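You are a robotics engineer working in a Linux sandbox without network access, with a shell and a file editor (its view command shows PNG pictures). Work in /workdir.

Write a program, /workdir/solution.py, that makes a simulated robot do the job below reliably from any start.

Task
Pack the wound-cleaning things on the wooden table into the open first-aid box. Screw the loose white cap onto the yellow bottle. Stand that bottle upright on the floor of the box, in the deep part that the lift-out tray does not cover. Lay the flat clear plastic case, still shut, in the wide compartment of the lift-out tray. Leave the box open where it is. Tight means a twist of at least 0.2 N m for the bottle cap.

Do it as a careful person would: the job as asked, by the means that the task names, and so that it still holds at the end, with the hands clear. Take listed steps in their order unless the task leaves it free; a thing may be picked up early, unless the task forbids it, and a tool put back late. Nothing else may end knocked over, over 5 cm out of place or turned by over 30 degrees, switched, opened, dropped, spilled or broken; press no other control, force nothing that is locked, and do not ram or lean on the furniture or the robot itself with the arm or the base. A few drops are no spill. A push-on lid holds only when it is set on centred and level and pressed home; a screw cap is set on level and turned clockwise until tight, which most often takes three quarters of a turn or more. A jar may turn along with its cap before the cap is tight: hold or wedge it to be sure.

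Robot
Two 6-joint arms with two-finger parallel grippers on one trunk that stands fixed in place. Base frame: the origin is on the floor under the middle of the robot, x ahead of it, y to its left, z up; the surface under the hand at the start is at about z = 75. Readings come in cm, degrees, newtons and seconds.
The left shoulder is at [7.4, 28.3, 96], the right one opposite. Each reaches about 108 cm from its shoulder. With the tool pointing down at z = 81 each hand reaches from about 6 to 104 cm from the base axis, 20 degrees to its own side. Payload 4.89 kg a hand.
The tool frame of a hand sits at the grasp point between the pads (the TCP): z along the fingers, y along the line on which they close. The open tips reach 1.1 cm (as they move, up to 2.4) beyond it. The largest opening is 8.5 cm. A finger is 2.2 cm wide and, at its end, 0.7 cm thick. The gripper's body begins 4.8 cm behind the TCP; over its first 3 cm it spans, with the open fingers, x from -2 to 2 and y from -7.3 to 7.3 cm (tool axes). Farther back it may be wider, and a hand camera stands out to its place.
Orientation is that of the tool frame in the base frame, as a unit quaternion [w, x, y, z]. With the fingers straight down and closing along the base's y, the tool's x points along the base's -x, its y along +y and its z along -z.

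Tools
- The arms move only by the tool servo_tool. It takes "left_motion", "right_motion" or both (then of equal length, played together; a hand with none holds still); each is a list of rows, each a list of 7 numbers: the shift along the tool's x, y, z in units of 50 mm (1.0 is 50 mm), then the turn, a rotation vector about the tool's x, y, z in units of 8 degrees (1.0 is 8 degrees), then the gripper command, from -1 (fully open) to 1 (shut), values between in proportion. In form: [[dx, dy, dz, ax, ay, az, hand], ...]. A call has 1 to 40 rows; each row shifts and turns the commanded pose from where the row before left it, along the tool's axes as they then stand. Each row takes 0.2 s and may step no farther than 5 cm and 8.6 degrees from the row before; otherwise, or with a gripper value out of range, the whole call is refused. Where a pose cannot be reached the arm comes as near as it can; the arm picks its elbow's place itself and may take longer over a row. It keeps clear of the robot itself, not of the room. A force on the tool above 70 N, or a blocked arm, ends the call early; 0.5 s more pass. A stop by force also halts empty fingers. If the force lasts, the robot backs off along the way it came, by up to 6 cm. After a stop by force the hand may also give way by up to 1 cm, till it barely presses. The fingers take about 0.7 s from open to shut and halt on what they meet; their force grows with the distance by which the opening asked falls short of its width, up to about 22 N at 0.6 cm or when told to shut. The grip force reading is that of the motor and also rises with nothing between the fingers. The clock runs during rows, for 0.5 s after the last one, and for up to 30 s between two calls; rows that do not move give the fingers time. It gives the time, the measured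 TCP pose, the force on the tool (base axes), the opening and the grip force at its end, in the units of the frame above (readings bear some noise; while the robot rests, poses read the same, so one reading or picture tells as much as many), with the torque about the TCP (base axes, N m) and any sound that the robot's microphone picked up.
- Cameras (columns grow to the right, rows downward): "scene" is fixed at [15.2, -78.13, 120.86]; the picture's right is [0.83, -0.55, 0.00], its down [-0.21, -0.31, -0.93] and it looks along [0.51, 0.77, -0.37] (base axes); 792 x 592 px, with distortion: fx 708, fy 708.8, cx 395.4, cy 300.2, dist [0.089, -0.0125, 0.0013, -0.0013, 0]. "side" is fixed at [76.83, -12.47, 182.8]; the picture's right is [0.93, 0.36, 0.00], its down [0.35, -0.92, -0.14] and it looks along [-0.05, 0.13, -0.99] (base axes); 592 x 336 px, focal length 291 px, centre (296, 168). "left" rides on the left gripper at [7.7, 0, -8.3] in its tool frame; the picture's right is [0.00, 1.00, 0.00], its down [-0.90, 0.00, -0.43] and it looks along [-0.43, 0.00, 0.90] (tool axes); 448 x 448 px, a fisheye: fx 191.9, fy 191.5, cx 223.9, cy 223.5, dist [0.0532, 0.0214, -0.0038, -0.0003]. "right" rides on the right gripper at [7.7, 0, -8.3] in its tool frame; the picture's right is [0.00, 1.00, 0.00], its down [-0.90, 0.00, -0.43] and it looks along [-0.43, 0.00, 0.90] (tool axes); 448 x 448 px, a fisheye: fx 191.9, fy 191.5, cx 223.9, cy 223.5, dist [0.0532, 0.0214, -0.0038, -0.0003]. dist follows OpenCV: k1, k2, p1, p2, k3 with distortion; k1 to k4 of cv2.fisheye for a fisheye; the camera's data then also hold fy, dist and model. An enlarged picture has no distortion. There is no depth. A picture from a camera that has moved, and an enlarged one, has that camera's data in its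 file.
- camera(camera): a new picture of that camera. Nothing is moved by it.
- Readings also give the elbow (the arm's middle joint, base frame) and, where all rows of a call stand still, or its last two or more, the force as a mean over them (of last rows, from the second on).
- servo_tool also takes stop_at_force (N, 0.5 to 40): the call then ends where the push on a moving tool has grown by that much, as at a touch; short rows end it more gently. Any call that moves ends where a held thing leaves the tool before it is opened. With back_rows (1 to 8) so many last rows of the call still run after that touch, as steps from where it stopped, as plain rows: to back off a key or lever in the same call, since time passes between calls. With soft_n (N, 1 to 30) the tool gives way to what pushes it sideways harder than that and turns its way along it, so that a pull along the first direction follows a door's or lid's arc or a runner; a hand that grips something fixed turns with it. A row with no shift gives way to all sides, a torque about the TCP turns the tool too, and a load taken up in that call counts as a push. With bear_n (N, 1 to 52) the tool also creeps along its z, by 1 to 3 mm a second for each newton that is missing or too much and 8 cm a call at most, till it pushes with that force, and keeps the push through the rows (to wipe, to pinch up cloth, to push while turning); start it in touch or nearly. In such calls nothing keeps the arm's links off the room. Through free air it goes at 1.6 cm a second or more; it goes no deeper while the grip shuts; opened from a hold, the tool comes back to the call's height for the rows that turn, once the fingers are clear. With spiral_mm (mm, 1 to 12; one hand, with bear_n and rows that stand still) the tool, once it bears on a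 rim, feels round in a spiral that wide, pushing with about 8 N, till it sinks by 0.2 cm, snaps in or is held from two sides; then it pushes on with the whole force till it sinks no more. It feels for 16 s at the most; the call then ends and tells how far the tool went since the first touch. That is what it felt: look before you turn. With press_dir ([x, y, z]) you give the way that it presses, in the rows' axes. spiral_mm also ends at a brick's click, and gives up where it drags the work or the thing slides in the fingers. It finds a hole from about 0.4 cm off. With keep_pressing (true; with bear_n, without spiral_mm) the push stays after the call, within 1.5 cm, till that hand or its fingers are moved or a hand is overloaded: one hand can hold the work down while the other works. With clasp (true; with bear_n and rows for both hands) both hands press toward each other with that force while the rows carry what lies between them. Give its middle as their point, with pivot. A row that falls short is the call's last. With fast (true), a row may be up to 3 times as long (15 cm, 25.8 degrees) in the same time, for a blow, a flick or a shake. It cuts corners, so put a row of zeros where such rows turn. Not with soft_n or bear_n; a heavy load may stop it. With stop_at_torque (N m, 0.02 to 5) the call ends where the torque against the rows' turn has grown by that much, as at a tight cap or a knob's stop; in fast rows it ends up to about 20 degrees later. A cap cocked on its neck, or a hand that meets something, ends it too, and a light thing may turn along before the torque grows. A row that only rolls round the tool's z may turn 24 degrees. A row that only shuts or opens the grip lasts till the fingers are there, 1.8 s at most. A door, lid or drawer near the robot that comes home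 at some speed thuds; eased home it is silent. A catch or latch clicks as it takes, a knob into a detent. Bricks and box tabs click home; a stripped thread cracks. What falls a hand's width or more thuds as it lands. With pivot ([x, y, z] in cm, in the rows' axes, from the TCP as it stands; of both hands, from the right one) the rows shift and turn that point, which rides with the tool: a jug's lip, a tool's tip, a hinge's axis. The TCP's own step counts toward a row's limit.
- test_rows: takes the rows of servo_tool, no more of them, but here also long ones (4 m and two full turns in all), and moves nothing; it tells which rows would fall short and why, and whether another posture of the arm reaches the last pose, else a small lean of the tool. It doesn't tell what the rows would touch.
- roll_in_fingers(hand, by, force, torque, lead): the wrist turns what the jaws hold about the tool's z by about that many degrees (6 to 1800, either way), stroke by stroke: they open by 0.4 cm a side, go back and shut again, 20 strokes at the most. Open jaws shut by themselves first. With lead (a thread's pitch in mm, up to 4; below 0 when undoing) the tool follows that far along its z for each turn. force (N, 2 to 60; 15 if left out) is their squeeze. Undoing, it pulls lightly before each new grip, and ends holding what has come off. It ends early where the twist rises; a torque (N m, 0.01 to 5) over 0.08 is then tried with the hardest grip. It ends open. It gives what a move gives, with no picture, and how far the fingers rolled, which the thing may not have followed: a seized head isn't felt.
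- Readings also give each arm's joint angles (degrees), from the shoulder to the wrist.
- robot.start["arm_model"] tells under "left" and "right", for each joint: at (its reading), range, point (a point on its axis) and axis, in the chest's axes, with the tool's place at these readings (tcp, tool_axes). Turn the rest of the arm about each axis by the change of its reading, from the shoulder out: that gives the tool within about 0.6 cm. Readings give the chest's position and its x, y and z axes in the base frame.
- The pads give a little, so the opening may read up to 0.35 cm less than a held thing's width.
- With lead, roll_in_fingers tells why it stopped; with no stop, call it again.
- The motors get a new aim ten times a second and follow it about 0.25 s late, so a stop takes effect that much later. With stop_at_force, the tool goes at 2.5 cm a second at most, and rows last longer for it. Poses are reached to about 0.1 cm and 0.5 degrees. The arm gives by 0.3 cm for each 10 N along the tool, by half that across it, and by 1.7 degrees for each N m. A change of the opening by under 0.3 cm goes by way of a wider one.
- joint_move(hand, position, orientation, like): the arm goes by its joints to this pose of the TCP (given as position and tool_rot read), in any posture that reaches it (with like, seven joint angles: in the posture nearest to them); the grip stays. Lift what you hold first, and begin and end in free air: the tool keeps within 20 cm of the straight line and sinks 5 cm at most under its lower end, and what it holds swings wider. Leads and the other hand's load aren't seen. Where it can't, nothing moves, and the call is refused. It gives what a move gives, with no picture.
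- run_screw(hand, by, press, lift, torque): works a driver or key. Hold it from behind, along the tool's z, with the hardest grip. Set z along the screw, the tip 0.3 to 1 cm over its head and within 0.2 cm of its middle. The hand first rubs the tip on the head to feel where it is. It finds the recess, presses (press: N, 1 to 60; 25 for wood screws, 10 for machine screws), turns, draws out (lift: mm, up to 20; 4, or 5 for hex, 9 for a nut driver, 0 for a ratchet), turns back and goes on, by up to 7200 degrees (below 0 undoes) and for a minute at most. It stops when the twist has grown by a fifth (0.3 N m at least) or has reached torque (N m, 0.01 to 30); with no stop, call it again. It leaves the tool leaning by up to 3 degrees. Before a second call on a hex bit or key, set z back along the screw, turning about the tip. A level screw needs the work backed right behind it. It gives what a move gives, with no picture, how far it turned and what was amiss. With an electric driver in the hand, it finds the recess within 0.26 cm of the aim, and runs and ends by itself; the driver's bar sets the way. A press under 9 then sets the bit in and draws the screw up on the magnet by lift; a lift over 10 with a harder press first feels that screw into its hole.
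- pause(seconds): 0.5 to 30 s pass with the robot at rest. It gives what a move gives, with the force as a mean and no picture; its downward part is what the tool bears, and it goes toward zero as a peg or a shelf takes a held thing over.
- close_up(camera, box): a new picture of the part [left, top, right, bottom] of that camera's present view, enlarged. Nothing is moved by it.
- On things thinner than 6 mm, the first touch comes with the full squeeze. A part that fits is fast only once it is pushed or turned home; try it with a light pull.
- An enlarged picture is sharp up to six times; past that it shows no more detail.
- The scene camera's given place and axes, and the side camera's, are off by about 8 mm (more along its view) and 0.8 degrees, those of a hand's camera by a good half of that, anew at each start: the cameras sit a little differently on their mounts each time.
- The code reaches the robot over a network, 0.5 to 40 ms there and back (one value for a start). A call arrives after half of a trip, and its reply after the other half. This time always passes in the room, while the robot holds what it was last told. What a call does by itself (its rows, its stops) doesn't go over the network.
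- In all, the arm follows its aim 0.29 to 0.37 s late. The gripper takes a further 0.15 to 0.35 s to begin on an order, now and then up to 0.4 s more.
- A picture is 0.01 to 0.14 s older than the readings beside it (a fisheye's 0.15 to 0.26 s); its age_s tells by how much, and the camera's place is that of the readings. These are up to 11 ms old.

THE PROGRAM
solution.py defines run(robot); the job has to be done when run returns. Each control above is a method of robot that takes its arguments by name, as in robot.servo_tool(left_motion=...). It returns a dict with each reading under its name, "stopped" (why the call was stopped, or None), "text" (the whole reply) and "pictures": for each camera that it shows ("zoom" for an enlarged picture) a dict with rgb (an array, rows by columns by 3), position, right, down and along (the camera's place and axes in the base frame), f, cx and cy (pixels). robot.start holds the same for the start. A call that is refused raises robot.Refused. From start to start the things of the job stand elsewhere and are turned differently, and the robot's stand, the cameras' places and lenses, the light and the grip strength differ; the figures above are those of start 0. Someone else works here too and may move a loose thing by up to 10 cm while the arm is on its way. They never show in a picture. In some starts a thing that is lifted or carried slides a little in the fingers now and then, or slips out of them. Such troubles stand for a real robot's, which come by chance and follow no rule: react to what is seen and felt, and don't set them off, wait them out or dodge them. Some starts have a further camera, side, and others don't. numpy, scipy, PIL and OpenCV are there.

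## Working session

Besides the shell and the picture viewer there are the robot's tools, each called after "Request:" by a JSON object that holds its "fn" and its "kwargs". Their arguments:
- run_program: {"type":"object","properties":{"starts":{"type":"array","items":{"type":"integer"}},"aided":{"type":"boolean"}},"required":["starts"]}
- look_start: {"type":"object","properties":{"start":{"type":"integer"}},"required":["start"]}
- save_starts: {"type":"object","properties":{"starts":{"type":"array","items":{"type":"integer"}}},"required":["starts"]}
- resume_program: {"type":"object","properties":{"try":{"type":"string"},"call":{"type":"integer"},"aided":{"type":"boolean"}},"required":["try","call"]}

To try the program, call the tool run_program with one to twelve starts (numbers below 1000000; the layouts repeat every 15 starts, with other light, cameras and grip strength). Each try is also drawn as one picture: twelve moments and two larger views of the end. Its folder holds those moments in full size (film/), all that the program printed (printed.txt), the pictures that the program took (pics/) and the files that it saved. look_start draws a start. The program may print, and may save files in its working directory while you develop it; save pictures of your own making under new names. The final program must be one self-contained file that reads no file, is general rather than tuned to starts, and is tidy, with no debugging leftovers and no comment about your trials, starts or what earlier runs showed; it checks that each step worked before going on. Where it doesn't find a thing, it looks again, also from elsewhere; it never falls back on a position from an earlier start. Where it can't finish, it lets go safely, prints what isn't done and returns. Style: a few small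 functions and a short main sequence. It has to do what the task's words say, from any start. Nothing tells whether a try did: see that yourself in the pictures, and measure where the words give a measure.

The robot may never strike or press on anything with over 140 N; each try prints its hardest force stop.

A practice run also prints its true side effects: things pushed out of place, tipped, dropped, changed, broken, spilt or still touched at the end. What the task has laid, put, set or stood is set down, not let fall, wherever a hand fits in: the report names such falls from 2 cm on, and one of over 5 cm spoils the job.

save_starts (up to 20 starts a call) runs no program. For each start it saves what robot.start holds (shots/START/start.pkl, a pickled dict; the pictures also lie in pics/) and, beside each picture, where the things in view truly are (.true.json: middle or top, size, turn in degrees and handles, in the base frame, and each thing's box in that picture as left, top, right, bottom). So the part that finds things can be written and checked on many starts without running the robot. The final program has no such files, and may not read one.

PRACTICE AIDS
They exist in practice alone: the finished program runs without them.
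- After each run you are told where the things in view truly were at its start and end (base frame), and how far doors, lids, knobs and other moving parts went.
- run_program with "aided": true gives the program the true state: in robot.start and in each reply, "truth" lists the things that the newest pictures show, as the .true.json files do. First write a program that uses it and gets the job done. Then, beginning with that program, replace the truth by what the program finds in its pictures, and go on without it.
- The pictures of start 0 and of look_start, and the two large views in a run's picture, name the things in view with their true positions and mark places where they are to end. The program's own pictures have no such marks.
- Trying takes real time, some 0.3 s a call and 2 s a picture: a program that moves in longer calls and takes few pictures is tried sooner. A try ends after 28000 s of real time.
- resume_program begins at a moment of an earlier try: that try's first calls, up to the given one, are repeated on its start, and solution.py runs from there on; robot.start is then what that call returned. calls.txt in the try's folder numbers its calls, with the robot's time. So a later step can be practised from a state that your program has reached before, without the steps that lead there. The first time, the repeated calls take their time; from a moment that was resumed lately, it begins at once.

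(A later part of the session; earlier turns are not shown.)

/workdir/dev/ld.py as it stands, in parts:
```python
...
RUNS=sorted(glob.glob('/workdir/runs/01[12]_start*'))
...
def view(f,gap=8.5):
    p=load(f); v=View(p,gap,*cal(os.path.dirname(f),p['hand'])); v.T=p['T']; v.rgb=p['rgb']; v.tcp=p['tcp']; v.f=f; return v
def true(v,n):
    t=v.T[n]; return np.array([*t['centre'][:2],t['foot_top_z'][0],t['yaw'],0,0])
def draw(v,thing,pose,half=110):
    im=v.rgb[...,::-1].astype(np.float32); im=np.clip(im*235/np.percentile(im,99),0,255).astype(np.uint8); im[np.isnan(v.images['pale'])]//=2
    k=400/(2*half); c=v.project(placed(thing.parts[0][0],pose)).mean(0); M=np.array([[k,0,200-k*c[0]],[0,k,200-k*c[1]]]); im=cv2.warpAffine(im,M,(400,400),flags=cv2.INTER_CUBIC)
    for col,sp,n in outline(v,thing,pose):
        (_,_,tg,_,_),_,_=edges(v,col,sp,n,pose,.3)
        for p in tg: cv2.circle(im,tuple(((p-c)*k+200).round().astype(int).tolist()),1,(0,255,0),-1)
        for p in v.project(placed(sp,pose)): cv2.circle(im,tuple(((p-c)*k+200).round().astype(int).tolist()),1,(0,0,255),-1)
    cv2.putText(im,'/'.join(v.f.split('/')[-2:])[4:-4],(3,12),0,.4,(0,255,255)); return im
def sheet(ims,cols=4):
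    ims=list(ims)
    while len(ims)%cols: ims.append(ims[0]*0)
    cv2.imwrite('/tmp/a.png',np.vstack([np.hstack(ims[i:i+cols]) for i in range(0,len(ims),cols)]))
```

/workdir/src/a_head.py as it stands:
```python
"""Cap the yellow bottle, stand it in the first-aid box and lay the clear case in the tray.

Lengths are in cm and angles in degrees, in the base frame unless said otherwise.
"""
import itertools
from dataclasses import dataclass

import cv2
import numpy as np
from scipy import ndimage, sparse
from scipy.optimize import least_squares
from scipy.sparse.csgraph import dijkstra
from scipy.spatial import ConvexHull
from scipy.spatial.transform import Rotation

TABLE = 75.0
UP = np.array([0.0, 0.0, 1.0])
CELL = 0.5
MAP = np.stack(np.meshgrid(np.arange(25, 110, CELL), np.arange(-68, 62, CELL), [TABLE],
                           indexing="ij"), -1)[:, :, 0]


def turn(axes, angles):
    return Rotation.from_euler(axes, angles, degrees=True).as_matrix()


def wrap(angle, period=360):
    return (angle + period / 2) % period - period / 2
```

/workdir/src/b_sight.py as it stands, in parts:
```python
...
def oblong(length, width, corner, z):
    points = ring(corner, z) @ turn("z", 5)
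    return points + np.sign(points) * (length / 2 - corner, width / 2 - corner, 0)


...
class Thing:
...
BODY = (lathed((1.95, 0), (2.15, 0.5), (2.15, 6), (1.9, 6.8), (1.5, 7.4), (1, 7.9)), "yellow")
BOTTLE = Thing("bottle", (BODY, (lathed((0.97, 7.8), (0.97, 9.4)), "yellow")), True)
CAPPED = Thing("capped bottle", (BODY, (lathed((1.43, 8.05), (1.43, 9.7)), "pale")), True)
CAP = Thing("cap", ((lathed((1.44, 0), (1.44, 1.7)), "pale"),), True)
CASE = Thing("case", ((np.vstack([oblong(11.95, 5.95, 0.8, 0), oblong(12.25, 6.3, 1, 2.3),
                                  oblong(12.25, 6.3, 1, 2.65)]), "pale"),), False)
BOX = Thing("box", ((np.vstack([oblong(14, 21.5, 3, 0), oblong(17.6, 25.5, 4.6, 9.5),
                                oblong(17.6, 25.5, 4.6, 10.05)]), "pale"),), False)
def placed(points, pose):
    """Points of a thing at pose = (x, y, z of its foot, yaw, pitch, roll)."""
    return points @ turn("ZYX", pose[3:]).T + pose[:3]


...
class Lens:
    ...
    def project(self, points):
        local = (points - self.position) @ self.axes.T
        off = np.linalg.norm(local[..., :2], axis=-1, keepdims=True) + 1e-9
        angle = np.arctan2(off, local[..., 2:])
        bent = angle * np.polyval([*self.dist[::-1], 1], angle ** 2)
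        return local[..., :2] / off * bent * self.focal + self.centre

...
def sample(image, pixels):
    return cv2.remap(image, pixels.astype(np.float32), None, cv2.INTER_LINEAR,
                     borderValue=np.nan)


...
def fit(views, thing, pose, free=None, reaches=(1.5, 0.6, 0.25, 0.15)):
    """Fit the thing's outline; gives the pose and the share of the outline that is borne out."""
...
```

```bash
cd /workdir && cat > dev/t9.py <<'E'
exec(open('/workdir/dev/ld.py').read())
print('cap on neck: bottle fit, then cap fit')
for d in RUNS:
    o=[]
    for tag in ('hold_shut','screwed'):
        v=view(glob.glob(f'{d}/*_{tag}.pkl')[0],4.2); T=true(v,'antiseptic bottle'); T[2]=75
        p,s=fit([v],BOTTLE,T+[.2,.2,0,0,0,0]); q,s2=fit([v],CAPPED,T+[.2,.2,0,0,0,0])
        c,s3=fit([v],CAP,q+[0,0,8.3,0,0,0],free=(2,),reaches=(.6,.3,.15))
        o.append(f'{tag} B{(p-T)[:2]} {s:.2f} C{(q-T)[:2]} {s2:.2f} capz {c[2]:.2f} {s3:.2f}')
    print(d[-7:],*o,v.T['bottle cap']['foot_top_z'])
print('in hand')
for d in RUNS:
    o=[]
    for tag,thing,n,gap in (('neck_left',CAP,'bottle cap',2.7),('case_shut',CASE,'clear plastic case',6.55),('bover',CAPPED,'antiseptic bottle',2.7)):
        v=view(glob.glob(f'{d}/*_{tag}.pkl')[-1],gap); T=true(v,n)
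        if thing is CASE: T[3]=wrap(T[3],180)
        else: T[3]=0
        p,s=fit([v],thing,T+[.3,.1,.2,0,0,0],free=(0,1,2) if thing is CAP else (0,1,2,4,5) if thing.round else (0,1,2,3,4),reaches=(.8,.4,.2,.15))
        o.append(f'{tag} {(p-T).round(1)} {s:.2f} t{v.T[n]["tilt"]}')
    print(d[-7:],*o)
print('seated')
for d in RUNS:
    o=[]
    for f in sorted(glob.glob(f'{d}/*_box.pkl')):
        v=view(f); B=true(v,'first-aid box'); B[3]+=90; B,s=fit([v],BOX,B)
        g=np.stack(np.meshgrid(np.linspace(-4,4,9),np.linspace(-2,2,5),[0]),-1)[:,:,0]
        m=[np.nanmedian(sample(v.images['pale'],v.project(placed(g*k+c,B)))) for k,c in ((1,(0,7.3,9.4)),((1,.3,1),(0,1.2,8)),((1,.5,1),(0,-9,8)))]
        C=np.r_[placed(np.array([.1,7.3,6.8]),B),B[3],0,0]; p,s=fit([v],CASE,C,reaches=(.4,.2,.15))
        o.append(f'{np.array(m)} {m[0]-m[1]:.2f} sup {s:.2f}')
    print(d[-7:],*o,v.T['clear plastic case']['foot_top_z'])
E
python3 dev/t9.py
```

```text
cap on neck: bottle fit, then cap fit
_start1 hold_shut B[0.15 0.11] 0.81 C[0.15 0.06] 0.00 capz 83.30 0.00 screwed B[0.13 0.11] 0.00 C[ 0.14 -0.06] 0.74 capz 82.98 0.83 [83.0, 84.8]
_start2 hold_shut B[0.04 0.07] 0.85 C[0.2 0.2] 0.00 capz 83.30 0.00 screwed B[0.2 0.2] 0.00 C[0.18 0.06] 0.88 capz 83.00 1.00 [83.0, 84.8]
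_start3 hold_shut B[ 0.14 -0.11] 0.93 C[0.2 0.2] 0.00 capz 83.30 0.00 screwed B[0.2 0.2] 0.00 C[ 0.12 -0.02] 0.88 capz 82.90 1.00 [83.0, 84.8]
start10 hold_shut B[0.01 0.12] 0.94 C[0.07 0.14] 0.35 capz 83.30 0.00 screwed B[0.09 0.07] 0.47 C[0.08 0.08] 0.98 capz 82.98 1.00 [83.0, 84.8]
start11 hold_shut B[0.04 0.03] 0.68 C[0.2 0.2] 0.00 capz 83.30 0.00 screwed B[0.2 0.2] 0.00 C[ 0.05 -0.04] 0.80 capz 82.98 1.00 [83.0, 84.8]
start12 hold_shut B[0.17 0.04] 0.65 C[0.2 0.2] 0.00 capz 83.30 0.00 screwed B[0.2 0.2] 0.00 C[0.06 0.13] 0.47 capz 82.93 0.67 [83.0, 84.8]
start13 hold_shut B[0.11 0.1 ] 0.78 C[0.2 0.2] 0.00 capz 83.30 0.00 screwed B[0.2 0.2] 0.00 C[0.14 0.2 ] 0.65 capz 82.98 0.85 [83.0, 84.9]
start14 hold_shut B[ 0.1  -0.04] 0.89 C[ 0.08 -0.03] 0.00 capz 83.30 0.00 screwed B[ 0.24 -0.22] 0.43 C[ 0.17 -0.21] 0.79 capz 82.99 0.73 [83.0, 84.8]
_start4 hold_shut B[-0.   -0.08] 0.98 C[0.2 0.2] 0.00 capz 83.30 0.00 screwed B[-0.08  0.03] 0.00 C[-0.06  0.02] 0.95 capz 82.97 1.00 [83.0, 84.8]
_start5 hold_shut B[ 0.08 -0.1 ] 0.91 C[0.2 0.2] 0.00 capz 83.30 0.00 screwed B[ 0.1  -0.07] 0.00 C[0.04 0.11] 0.65 capz 83.01 0.92 [83.0, 84.9]
_start7 hold_shut B[-0.04 -0.01] 0.90 C[0.2 0.2] 0.00 capz 83.30 0.00 screwed B[0.2 0.2] 0.00 C[ 0.01 -0.07] 0.93 capz 82.96 1.00 [83.0, 84.8]
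_start8 hold_shut B[ 0.12 -0.01] 0.93 C[0.11 0.03] 0.00 capz 83.30 0.00 screwed B[0.04 0.1 ] 0.00 C[ 0.1  -0.13] 0.85 capz 82.94 1.00 [83.0, 84.9]
_start9 hold_shut B[-0.05  0.19] 0.82 C[0.2 0.2] 0.00 capz 83.30 0.00 screwed B[0.2 0.2] 0.00 C[-0.09  0.11] 0.82 capz 82.96 1.00 [83.0, 84.8]
in hand
_start1 neck_left [-0.2  0.1 -0.1  0.   0.   0. ] 0.90 t0 case_shut [0.1 0.1 0.  0.2 0.1 0. ] 0.89 t0 bover [ 0.5 -0.2 -0.6  0.   5.3 -1.4] 0.68 t0
_start2 neck_left [0.  0.1 0.  0.  0.  0. ] 0.90 t0 case_shut [ 0.1  0.2  0.  -0.1 -0.2  0. ] 0.91 t0 bover [ 0.4 -0.3 -0.3  0.   6.5 -1. ] 0.58 t5
_start3 neck_left [-0.2  0.  -0.1  0.   0.   0. ] 0.85 t0 case_shut [ 0.  -0.2 -0.   0.3 -0.1  0. ] 0.92 t0 bover [ 0.8 -0.1 -1.1  0.   0.4  1.2] 0.84 t1
start10 neck_left [-0.2  0.2 -0.1  0.   0.   0. ] 0.90 t1 case_shut [-0.  -0.   0.1 -0.4 -0.1  0. ] 0.83 t0 bover [ 1.2 -0.1 -1.5  0.  -2.2  0.1] 0.60 t0
start11 neck_left [-0.   0.1 -0.   0.   0.   0. ] 0.95 t0 case_shut [-0.  -0.  -0.  -0.3  0.1  0. ] 0.85 t0 bover [ 1.8 -0.2 -2.6  0.  -9.  -1.4] 0.67 t0
start12 neck_left [-0.2  0.2 -0.2  0.   0.   0. ] 1.00 t0 case_shut [ 0.1 -0.1 -0.  -0.3  0.   0. ] 0.91 t0 bover [ 0.5 -0.  -0.7  0.   4.6  0.5] 0.70 t0
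start13 neck_left [-0.2  0.1 -0.2  0.   0.   0. ] 1.00 t0 case_shut [ 0.  -0.1 -0.  -0.5  0.   0. ] 0.88 t0 bover [ 0.6 -0.4 -0.8  0.   3.4 -1.5] 0.85 t1
start14 neck_left [-0.2 -0.1  0.   0.   0.   0. ] 0.88 t0 case_shut [-0.   0.1 -0.  -0.   0.5  0. ] 0.88 t0 bover [-1.5  0.3  0.7  0.  23.5  3.3] 0.83 t22
_start4 neck_left [-0.2  0.2 -0.1  0.   0.   0. ] 0.90 t0 case_shut [-0.  -0.1  0.  -0.7 -0.6  0. ] 0.79 t0 bover [ 0.6  0.1 -0.8  0.   0.4  2.2] 0.82 t0
_start5 neck_left [-0.3  0.1 -0.2  0.   0.   0. ] 0.93 t0 case_shut [-0.1  0.1 -0.   0.3  0.2  0. ] 0.89 t0 bover [ 0.7 -0.1 -0.7  0.   0.7  1.5] 0.80 t0
_start7 neck_left [-0.2 -0.2  0.   0.   0.   0. ] 0.88 t0 case_shut [-0.   0.1  0.   0.6 -1.6  0. ] 0.87 t0 bover [ 0.7 -0.3 -0.8  0.   0.9 -1.6] 0.78 t1
_start8 neck_left [-0.1  0.  -0.   0.   0.   0. ] 1.00 t0 case_shut [-0.1 -0.2  0.  -0.5  0.2  0. ] 0.88 t0 bover [ 0.6  0.2 -0.9  0.   1.6  3.7] 0.68 t0
_start9 neck_left [-0.1  0.1 -0.1  0.   0.   0. ] 0.90 t1 case_shut [  0.3  -0.1   1.3  -0.8 -13.5   0. ] 0.98 t12 bover [ 0.8  0.  -0.9  0.   0.9  1.1] 0.83 t1
seated
_start1 [1.04 1.03 1.03] 0.01 sup 0.00 [1.21 1.03 1.02] 0.17 sup 0.00 [81.7, 84.0]
_start2 [1.03 1.03 1.  ] 0.01 sup 0.00 [1.19 1.02 1.  ] 0.17 sup 0.00 [81.7, 84.0]
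_start3 [1.04 1.03 1.02] 0.01 sup 0.00 [1.2  1.03 1.01] 0.18 sup 0.00 [81.7, 84.0]
start10 [1.07 1.06 1.05] 0.01 sup 0.00 [1.25 1.06 1.04] 0.19 sup 0.00 [81.7, 84.0]
start11 [1.   0.99 0.97] 0.01 sup 0.00 [1.17 0.99 0.95] 0.18 sup 0.00 [81.7, 84.0]
start12 [1.01 1.   1.  ] 0.01 sup 0.00 [1.   0.99 1.  ] 0.01 sup 0.00 [92.5, 100.1]
start13 [1.03 1.01 0.99] 0.02 sup 0.00 [1.2  1.01 0.98] 0.19 sup 0.00 [81.7, 84.0]
start14 [1.02 1.01 0.99] 0.01 sup 0.00 [1.19 1.01 0.99] 0.18 sup 0.00 [81.7, 84.0]
_start4 [1.05 1.03 0.99] 0.01 sup 0.00 [1.21 1.03 0.97] 0.18 sup 0.00 [81.7, 84.0]
_start5 [1.01 1.   0.98] 0.01 sup 0.00 [1.19 1.   0.98] 0.19 sup 0.00 [81.7, 84.0]
_start7 [1.07 1.05 1.03] 0.02 sup 0.00 [1.23 1.05 1.02] 0.19 sup 0.00 [81.7, 84.0]
_start8 [1.03 1.02 0.99] 0.01 sup 0.00 [1.22 1.02 0.97] 0.19 sup 0.00 [81.7, 84.0]
_start9 [1.   1.01 0.97] -0.00 sup 0.00 [1.19 1.01 0.96] 0.18 sup 0.00 [81.7, 84.0]
```

```bash
cd /workdir && cat > dev/t10.py <<'E'
exec(open('/workdir/dev/ld.py').read())
ims=[]
PACKED=Thing('case',((CASE.parts[0][0],'tint'),),False)
for d in RUNS:
    o=[]
    for f,gap in ((glob.glob(f'{d}/*_ldone.pkl')[-1],7.3),(sorted(glob.glob(f'{d}/*_box.pkl'))[-1],7.3),(sorted(glob.glob(f'{d}/*_box.pkl'))[0],7.3)):
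        v=view(f,gap); B=true(v,'first-aid box'); B[3]+=90; B[0]-=.44
        pale=v.images['pale']; v.images['tint']=np.clip((cv2.GaussianBlur(pale,(0,0),1)-np.nanmedian(pale[pale>.8]))*6,0,1.2)
        C=np.r_[placed(np.array([.1,7.3,6.75]),B),B[3],0,0]; p,s=fit([v],PACKED,C,free=(0,1,2,4,5),reaches=(.8,.4,.2,.15))
        o.append(f'{(p-C).round(1)} {s:.2f}')
        if len(ims)<8 and len(o)<3: ims.append(cv2.cvtColor(np.uint8(np.nan_to_num(v.images['tint'])*200),cv2.COLOR_GRAY2BGR)[20:330,60:440])
    print(d[-7:],*o)
sheet(ims)
for d in RUNS:
    o=[]
    for f,gap in ((glob.glob(f'{d}/*_bdone.pkl')[-1],5),(sorted(glob.glob(f'{d}/*_box.pkl'))[-1],7.3)):
        v=view(f,gap); T=true(v,'antiseptic bottle'); T[3]=0; T[2]=75.3
        p,s=fit([v],CAPPED,T+[.3,.3,0,0,0,0]); q,s2=fit([v],CAPPED,T+[.3,.3,0,0,0,0],free=(0,1,4,5))
        o.append(f'{(p-T)[:2]} {s:.2f} | {(q-T).round(1)} {s2:.2f} |')
    print(d[-7:],*o,v.T['antiseptic bottle']['tilt'])
E
python3 dev/t10.py
```

```text
_start1 [ 0.9 -0.  -0.9  0.  -3.8 -0.2] 0.89 [ 1.1  0.5 -0.9  0.  -2.6  3.3] 0.99 [0. 0. 0. 0. 0. 0.] 0.00
_start2 [ 1.1  0.4 -1.1  0.  -5.7  2.2] 0.77 [ 1.2  0.8 -1.1  0.  -3.5  4.1] 0.90 [0. 0. 0. 0. 0. 0.] 0.00
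_start3 [ 0.9 -0.1 -0.8  0.  -1.4  0.3] 0.84 [ 0.9  0.1 -0.8  0.  -0.3 -0.4] 0.65 [0. 0. 0. 0. 0. 0.] 0.00
start10 [ 0.7 -0.1 -0.7  0.  -0.7 -0.9] 0.85 [ 0.8  0.2 -0.8  0.   0.8  0.5] 0.87 [0. 0. 0. 0. 0. 0.] 0.00
start11 [ 1.2  0.2 -0.8  0.   0.2  0.4] 0.75 [ 1.2  0.5 -1.   0.   0.4 -0.7] 0.95 [0. 0. 0. 0. 0. 0.] 0.00
start12 [0. 0. 0. 0. 0. 0.] 0.00 [0. 0. 0. 0. 0. 0.] 0.00 [0. 0. 0. 0. 0. 0.] 0.00
start13 [ 1.  -0.3 -0.7  0.  -0.4 -0. ] 0.79 [ 1.1 -0.1 -0.7  0.   2.4 -0.7] 0.90 [0. 0. 0. 0. 0. 0.] 0.00
start14 [  1.   -0.2  -1.6   0.  -11.1  -2.3] 0.76 [ 1.2  0.5 -1.9  0.  -8.8 -3.7] 0.75 [0. 0. 0. 0. 0. 0.] 0.00
_start4 [ 0.8  0.1 -1.3  0.  -3.9 11.2] 0.84 [ 0.9  0.4 -1.2  0.  -0.7  0.4] 0.95 [0. 0. 0. 0. 0. 0.] 0.00
_start5 [ 1.   0.3 -1.1  0.  -4.3  0.5] 0.80 [ 1.1  0.5 -1.1  0.   0.1  1.1] 0.91 [0. 0. 0. 0. 0. 0.] 0.00
_start7 [ 0.8  0.3 -1.   0.  -3.5  0.8] 0.81 [ 1.   0.8 -1.3  0.  -1.2  4.6] 0.86 [0. 0. 0. 0. 0. 0.] 0.00
_start8 [ 0.8 -0.3 -0.8  0.  -0.6  1.3] 0.80 [ 0.7 -0.1 -0.5  0.   2.9 -3.5] 0.91 [0. 0. 0. 0. 0. 0.] 0.00
_start9 [  1.3   0.2  -1.6   0.  -11.2   1.6] 0.81 [ 1.2  0.5 -1.   0.   1.4 -3.7] 0.83 [0. 0. 0. 0. 0. 0.] 0.00
_start1 [ 0.8 -0.2] 0.32 | [ 1.1 -0.4  0.   0.  -8.6 -2.1] 0.40 | [ 0.38 -0.34] 0.30 | [  0.7  -0.2   0.    0.  -10.6  -2.1] 0.37 | 0
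_start2 [ 0.23 -0.1 ] 0.33 | [ 0.2 -0.1  0.   0.   0.7  0.1] 0.33 | [ 0.7  -0.39] 0.30 | [ 0.7 -0.3  0.   0.  -3.6 -3.3] 0.33 | 0
_start3 [ 0.69 -0.05] 0.29 | [1.  0.  0.  0.  2.2 3.8] 0.35 | [ 0.73 -0.2 ] 0.30 | [ 0.4 -0.3  0.   0.   0.5 -3.1] 0.36 | 0
start10 [ 0.1  -0.13] 0.29 | [-0.3  0.3  0.   0.  22.8  7.3] 0.39 | [ 0.44 -0.6 ] 0.26 | [ 0.2 -0.1  0.   0.  -1.1  3.3] 0.32 | 0
start11 [ 1.53 -0.12] 0.39 | [ 1.7 -0.1  0.   0.  -7.6 -1. ] 0.38 | [ 1.15 -0.92] 0.40 | [  1.3  -0.9   0.    0.  -10.4 -10.1] 0.39 | 0
start12 [ 1.37 -0.13] 0.35 | [  1.8  -0.2   0.    0.  -10.9  -1.1] 0.40 | [ 1.11 -0.88] 0.31 | [  1.2  -0.9   0.    0.  -12.9 -12. ] 0.35 | 0
start13 [0.16 0.02] 0.36 | [-0.3  0.1  0.   0.  23.7  5.2] 0.45 | [ 0.33 -0.47] 0.29 | [ 0.2 -0.2  0.   0.   2.3  4.7] 0.29 | 0
start14 [0.26 0.09] 0.39 | [0.1 0.2 0.  0.  2.6 2.4] 0.38 | [-0.55  0.17] 0.27 | [-0.9  0.1  0.   0.  16.5  2.9] 0.41 | 22
_start4 [0.32 0.05] 0.29 | [ 1.   0.1  0.   0.  -7.8 -0.4] 0.34 | [-0.02  0.  ] 0.37 | [-0.  -0.   0.   0.   1.4 -1.2] 0.44 | 0
_start5 [ 0.71 -0.04] 0.25 | [ 0.9  0.2  0.   0.  -7.   0.8] 0.30 | [ 0.24 -0.02] 0.28 | [-0.1 -0.3  0.   0.   4.3 -2.5] 0.30 | 0
_start7 [0.05 0.02] 0.37 | [0.  0.  0.  0.  2.9 2.9] 0.34 | [ 0.02 -0.37] 0.31 | [ 0.1 -0.2  0.   0.  -1.2  1.2] 0.31 | 0
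_start8 [ 0.86 -0.07] 0.23 | [ 0.6  0.2  0.   0.  14.7  9.3] 0.32 | [ 0.06 -0.19] 0.28 | [-0.4  0.2  0.   0.  24.8 20.9] 0.31 | 0
_start9 [ 1.22 -0.14] 0.28 | [1.2 0.  0.  0.  2.7 4.1] 0.38 | [ 0.51 -0.11] 0.25 | [ 0.4 -0.2  0.   0.  -0.  -1.7] 0.30 | 0
```

View /tmp/a.png

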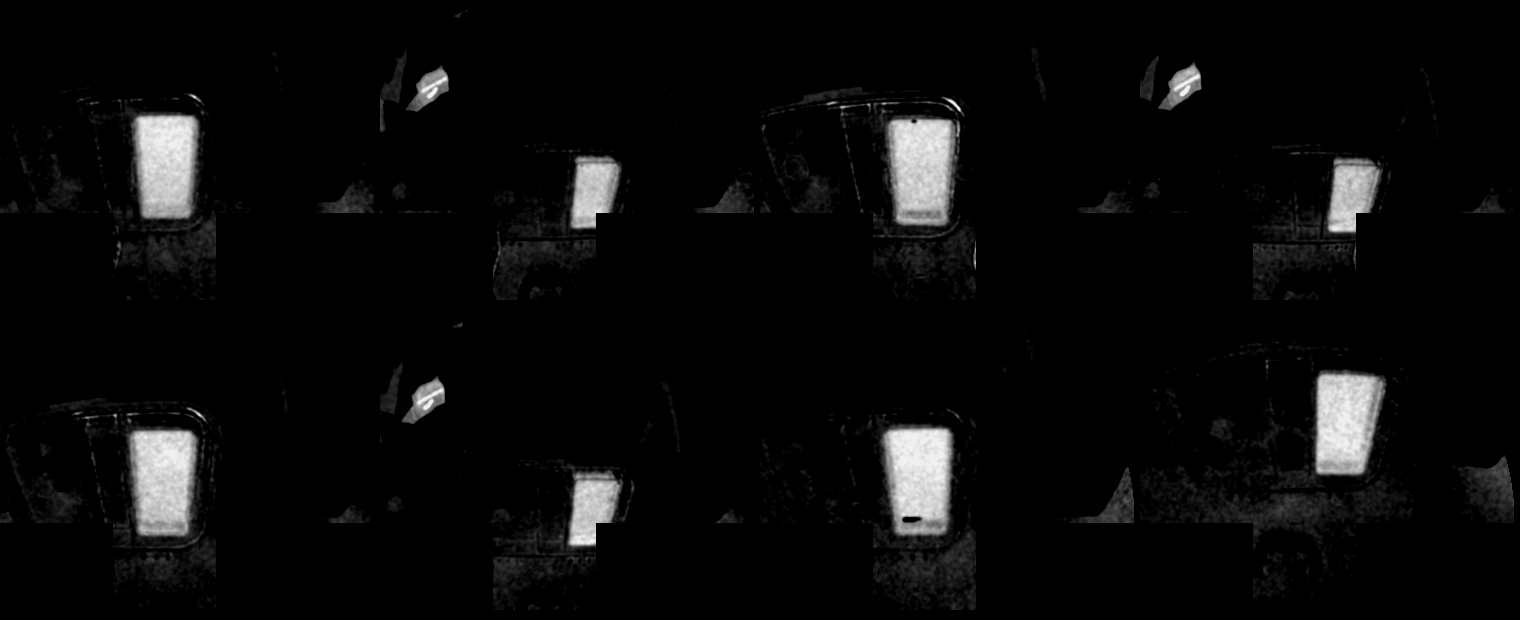

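```bash
cd /workdir && cat > dev/t10.py <<'E'
exec(open('/workdir/dev/ld.py').read())
ims=[]
PACKED=Thing('case',((np.vstack([oblong(12,6.1,1,2),oblong(12,6.1,1,2.4)]),'tint'),),False)
ST=Thing('b',((BODY[0],'warm'),CAPPED.parts[1]),True)
for d in RUNS:
    o=[]
    for f,gap in ((glob.glob(f'{d}/*_ldone.pkl')[-1],7.3),(sorted(glob.glob(f'{d}/*_box.pkl'))[-1],7.3)):
        v=view(f,gap); B=true(v,'first-aid box'); B[3]+=90; B[0]-=.44
        pale=v.images['pale']; v.images['tint']=np.clip((cv2.GaussianBlur(pale,(0,0),1)-np.nanmedian(pale[pale>.8]))*6,0,1.2)
        C=np.r_[placed(np.array([.1,7.3,6.75]),B),B[3],0,0]; p,s=fit([v],PACKED,C,free=(0,1,2,4,5),reaches=(.8,.4,.2,.15)); q,s2=fit([v],PACKED,C,free=(0,1),reaches=(.8,.4,.2,.15))
        o.append(f'{(p-C).round(1)} {s:.2f} | {(q-C)[:2]} {s2:.2f} |')
    print(d[-7:],*o)
for d in RUNS:
    o=[]
    for f,gap in ((glob.glob(f'{d}/*_bdone.pkl')[-1],5),(sorted(glob.glob(f'{d}/*_box.pkl'))[-1],7.3)):
        v=view(f,gap); T=true(v,'antiseptic bottle'); T[3]=0; T[2]=75.3; v.images['warm']=-v.images['pale']
        p,s=fit([v],ST,T+[.3,.3,0,0,0,0]); q,s2=fit([v],ST,T+[.3,.3,0,0,0,0],free=(0,1,4,5))
        o.append(f'{(p-T)[:2]} {s:.2f} | {(q-T).round(1)} {s2:.2f} |')
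        if d[-2:] in('14','11','t1','t8'): ims.append(draw(v,ST,p,60))
    print(d[-7:],*o,v.T['antiseptic bottle']['tilt'])
sheet(ims)
E
python3 dev/t10.py
```

```text
_start1 [ 0.5 -0.   0.   0.  -2.9  0.3] 0.93 | [ 0.3  -0.04] 0.79 | [-0.4 -0.1  0.6  0.  -4.7 -1.9] 0.89 | [0.52 0.1 ] 0.95 |
_start2 [ 0.6  0.4 -0.3  0.  -4.8  2.8] 0.81 | [0.31 0.3 ] 0.64 | [-0.2  0.3  0.3  0.  -5.7  0. ] 0.77 | [-0.52  0.33] 0.69 |
_start3 [ 0.4 -0.1  0.1  0.  -2.1  0.5] 0.89 | [ 0.28 -0.14] 0.77 | [ 0.5 -0.1 -0.1  0.   0.2 -0.2] 0.98 | [ 0.47 -0.09] 0.96 |
start10 [ 0.1 -0.1  0.2  0.  -1.6 -1.9] 0.92 | [ 0.12 -0.04] 0.76 | [ 0.2  0.1  0.   0.  -1.8  0.8] 0.91 | [0.12 0.07] 0.88 |
start11 [0.4 0.2 0.3 0.  0.2 0.6] 0.87 | [0.54 0.16] 0.79 | [ 0.4  0.2  0.2  0.  -0.3 -2. ] 0.99 | [0.49 0.31] 0.98 |
start12 [0. 0. 0. 0. 0. 0.] 0.00 | [0. 0.] 0.00 | [0. 0. 0. 0. 0. 0.] 0.00 | [0. 0.] 0.00 |
start13 [ 0.5 -0.3  0.2  0.  -1.1 -0. ] 0.87 | [ 0.54 -0.28] 0.77 | [ 0.7 -0.2 -0.2  0.  -3.  -1.3] 0.95 | [ 0.54 -0.19] 0.91 |
start14 [ 0.6 -0.2 -0.8  0.  -9.  -2.1] 0.75 | [ 0.08 -0.28] 0.61 | [ 0.6  0.3 -0.8  0.  -8.2  2.6] 0.77 | [0.09 0.04] 0.64 |
_start4 [ 0.5  0.  -0.6  0.  -5.5  7.2] 0.81 | [ 0.09 -0.03] 0.73 | [ 0.2  0.1 -0.   0.  -1.3 -1.8] 1.00 | [0.09 0.13] 1.00 |
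_start5 [ 0.6  0.3 -0.3  0.  -4.8  0.8] 0.87 | [0.25 0.31] 0.60 | [ 0.3  0.2 -0.   0.  -1.1 -1.6] 0.97 | [0.27 0.25] 0.96 |
_start7 [ 0.4  0.3 -0.3  0.  -4.4  0.7] 0.88 | [0.14 0.25] 0.79 | [ 0.2  0.2  0.   0.  -1.3 -2.5] 0.97 | [0.11 0.28] 0.97 |
_start8 [ 0.6 -0.4 -0.4  0.  -5.5  2.2] 0.80 | [ 0.26 -0.29] 0.76 | [ 0.  -0.2  0.4  0.   0.7 -1.1] 0.95 | [ 0.2 -0.1] 0.88 |
_start9 [ 1.   0.2 -0.8  0.  -9.6  0.9] 0.75 | [0.38 0.09] 0.60 | [ 0.2  0.2  0.4  0.   0.7 -1.6] 0.89 | [0.42 0.29] 0.91 |
_start1 [ 0.07 -0.01] 0.57 | [-0.1 -0.   0.   0.   4.3 -0.2] 0.57 | [-0.02 -0.05] 0.57 | [-0.2 -0.   0.   0.   7.   1.6] 0.58 | 0
_start2 [ 1.9  -0.36] 0.24 | [  2.2  -0.4   0.    0.  -18.4  -3.6] 0.61 | [ 0.58 -0.24] 0.53 | [-0.3  0.   0.   0.  10.5  2.7] 0.55 | 0
_start3 [ 0.04 -0.06] 0.68 | [-0.1 -0.   0.   0.   4.2  0.7] 0.66 | [-0.03 -0.05] 0.56 | [-0.2 -0.   0.   0.   8.1  3.1] 0.56 | 0
start10 [-0.11  0.02] 0.67 | [  2.7  -0.    0.    0.  -20.9   0.3] 0.47 | [-0.2   0.11] 0.53 | [-0.3  0.2  0.   0.   6.1  4.7] 0.61 | 0
start11 [-0.01  0.14] 0.66 | [-0.1  0.1  0.   0.   5.3  0.8] 0.66 | [-0.02  0.21] 0.60 | [-0.1  0.4  0.   0.   5.1  5.9] 0.66 | 0
start12 [0.01 0.05] 0.66 | [-0.1  0.   0.   0.   3.9  0.3] 0.68 | [0.01 0.09] 0.55 | [-0.1  0.1  0.   0.   5.1  3.7] 0.56 | 0
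start13 [ 1.92 -0.44] 0.26 | [ 2.1 -0.   0.   0.  -5.5  3.2] 0.31 | [-0.04  0.08] 0.62 | [-0.1  0.2  0.   0.   5.9  5.2] 0.65 | 0
start14 [ 0.49 -0.08] 0.42 | [ 0.4 -0.3  0.   0.   2.6 -2.2] 0.51 | [-0.84  0.53] 0.27 | [-1.1 -0.2  0.   0.  19.7  2.6] 0.56 | 22
_start4 [-0.07  0.05] 0.56 | [-0.2  0.1  0.   0.   4.   1. ] 0.58 | [-0.13  0.15] 0.64 | [-0.2  0.2  0.   0.   4.   4.2] 0.65 | 0
_start5 [-0.07  0.01] 0.63 | [  2.2  -0.9   0.    0.  -22.9  -8.5] 0.54 | [-0.14  0.14] 0.60 | [-0.2  0.2  0.   0.   3.9  4.1] 0.68 | 0
_start7 [ 1.91 -0.42] 0.24 | [  2.6   0.1   0.    0.  -26.1   1.4] 0.64 | [-0.14 -0.03] 0.66 | [-0.2  0.1  0.   0.   4.6  3.7] 0.66 | 0
_start8 [-0.01 -0.03] 0.63 | [  1.5  -0.7   0.    0.  -13.3  -6. ] 0.42 | [-0.07  0.07] 0.49 | [-0.2  0.2  0.   0.   7.2  7.7] 0.60 | 0
_start9 [0.08 0.01] 0.59 | [-0.1  0.1  0.   0.   5.5  1.3] 0.56 | [0.04 0.1 ] 0.51 | [-0.   0.2  0.   0.   3.8  4.9] 0.58 | 0
```

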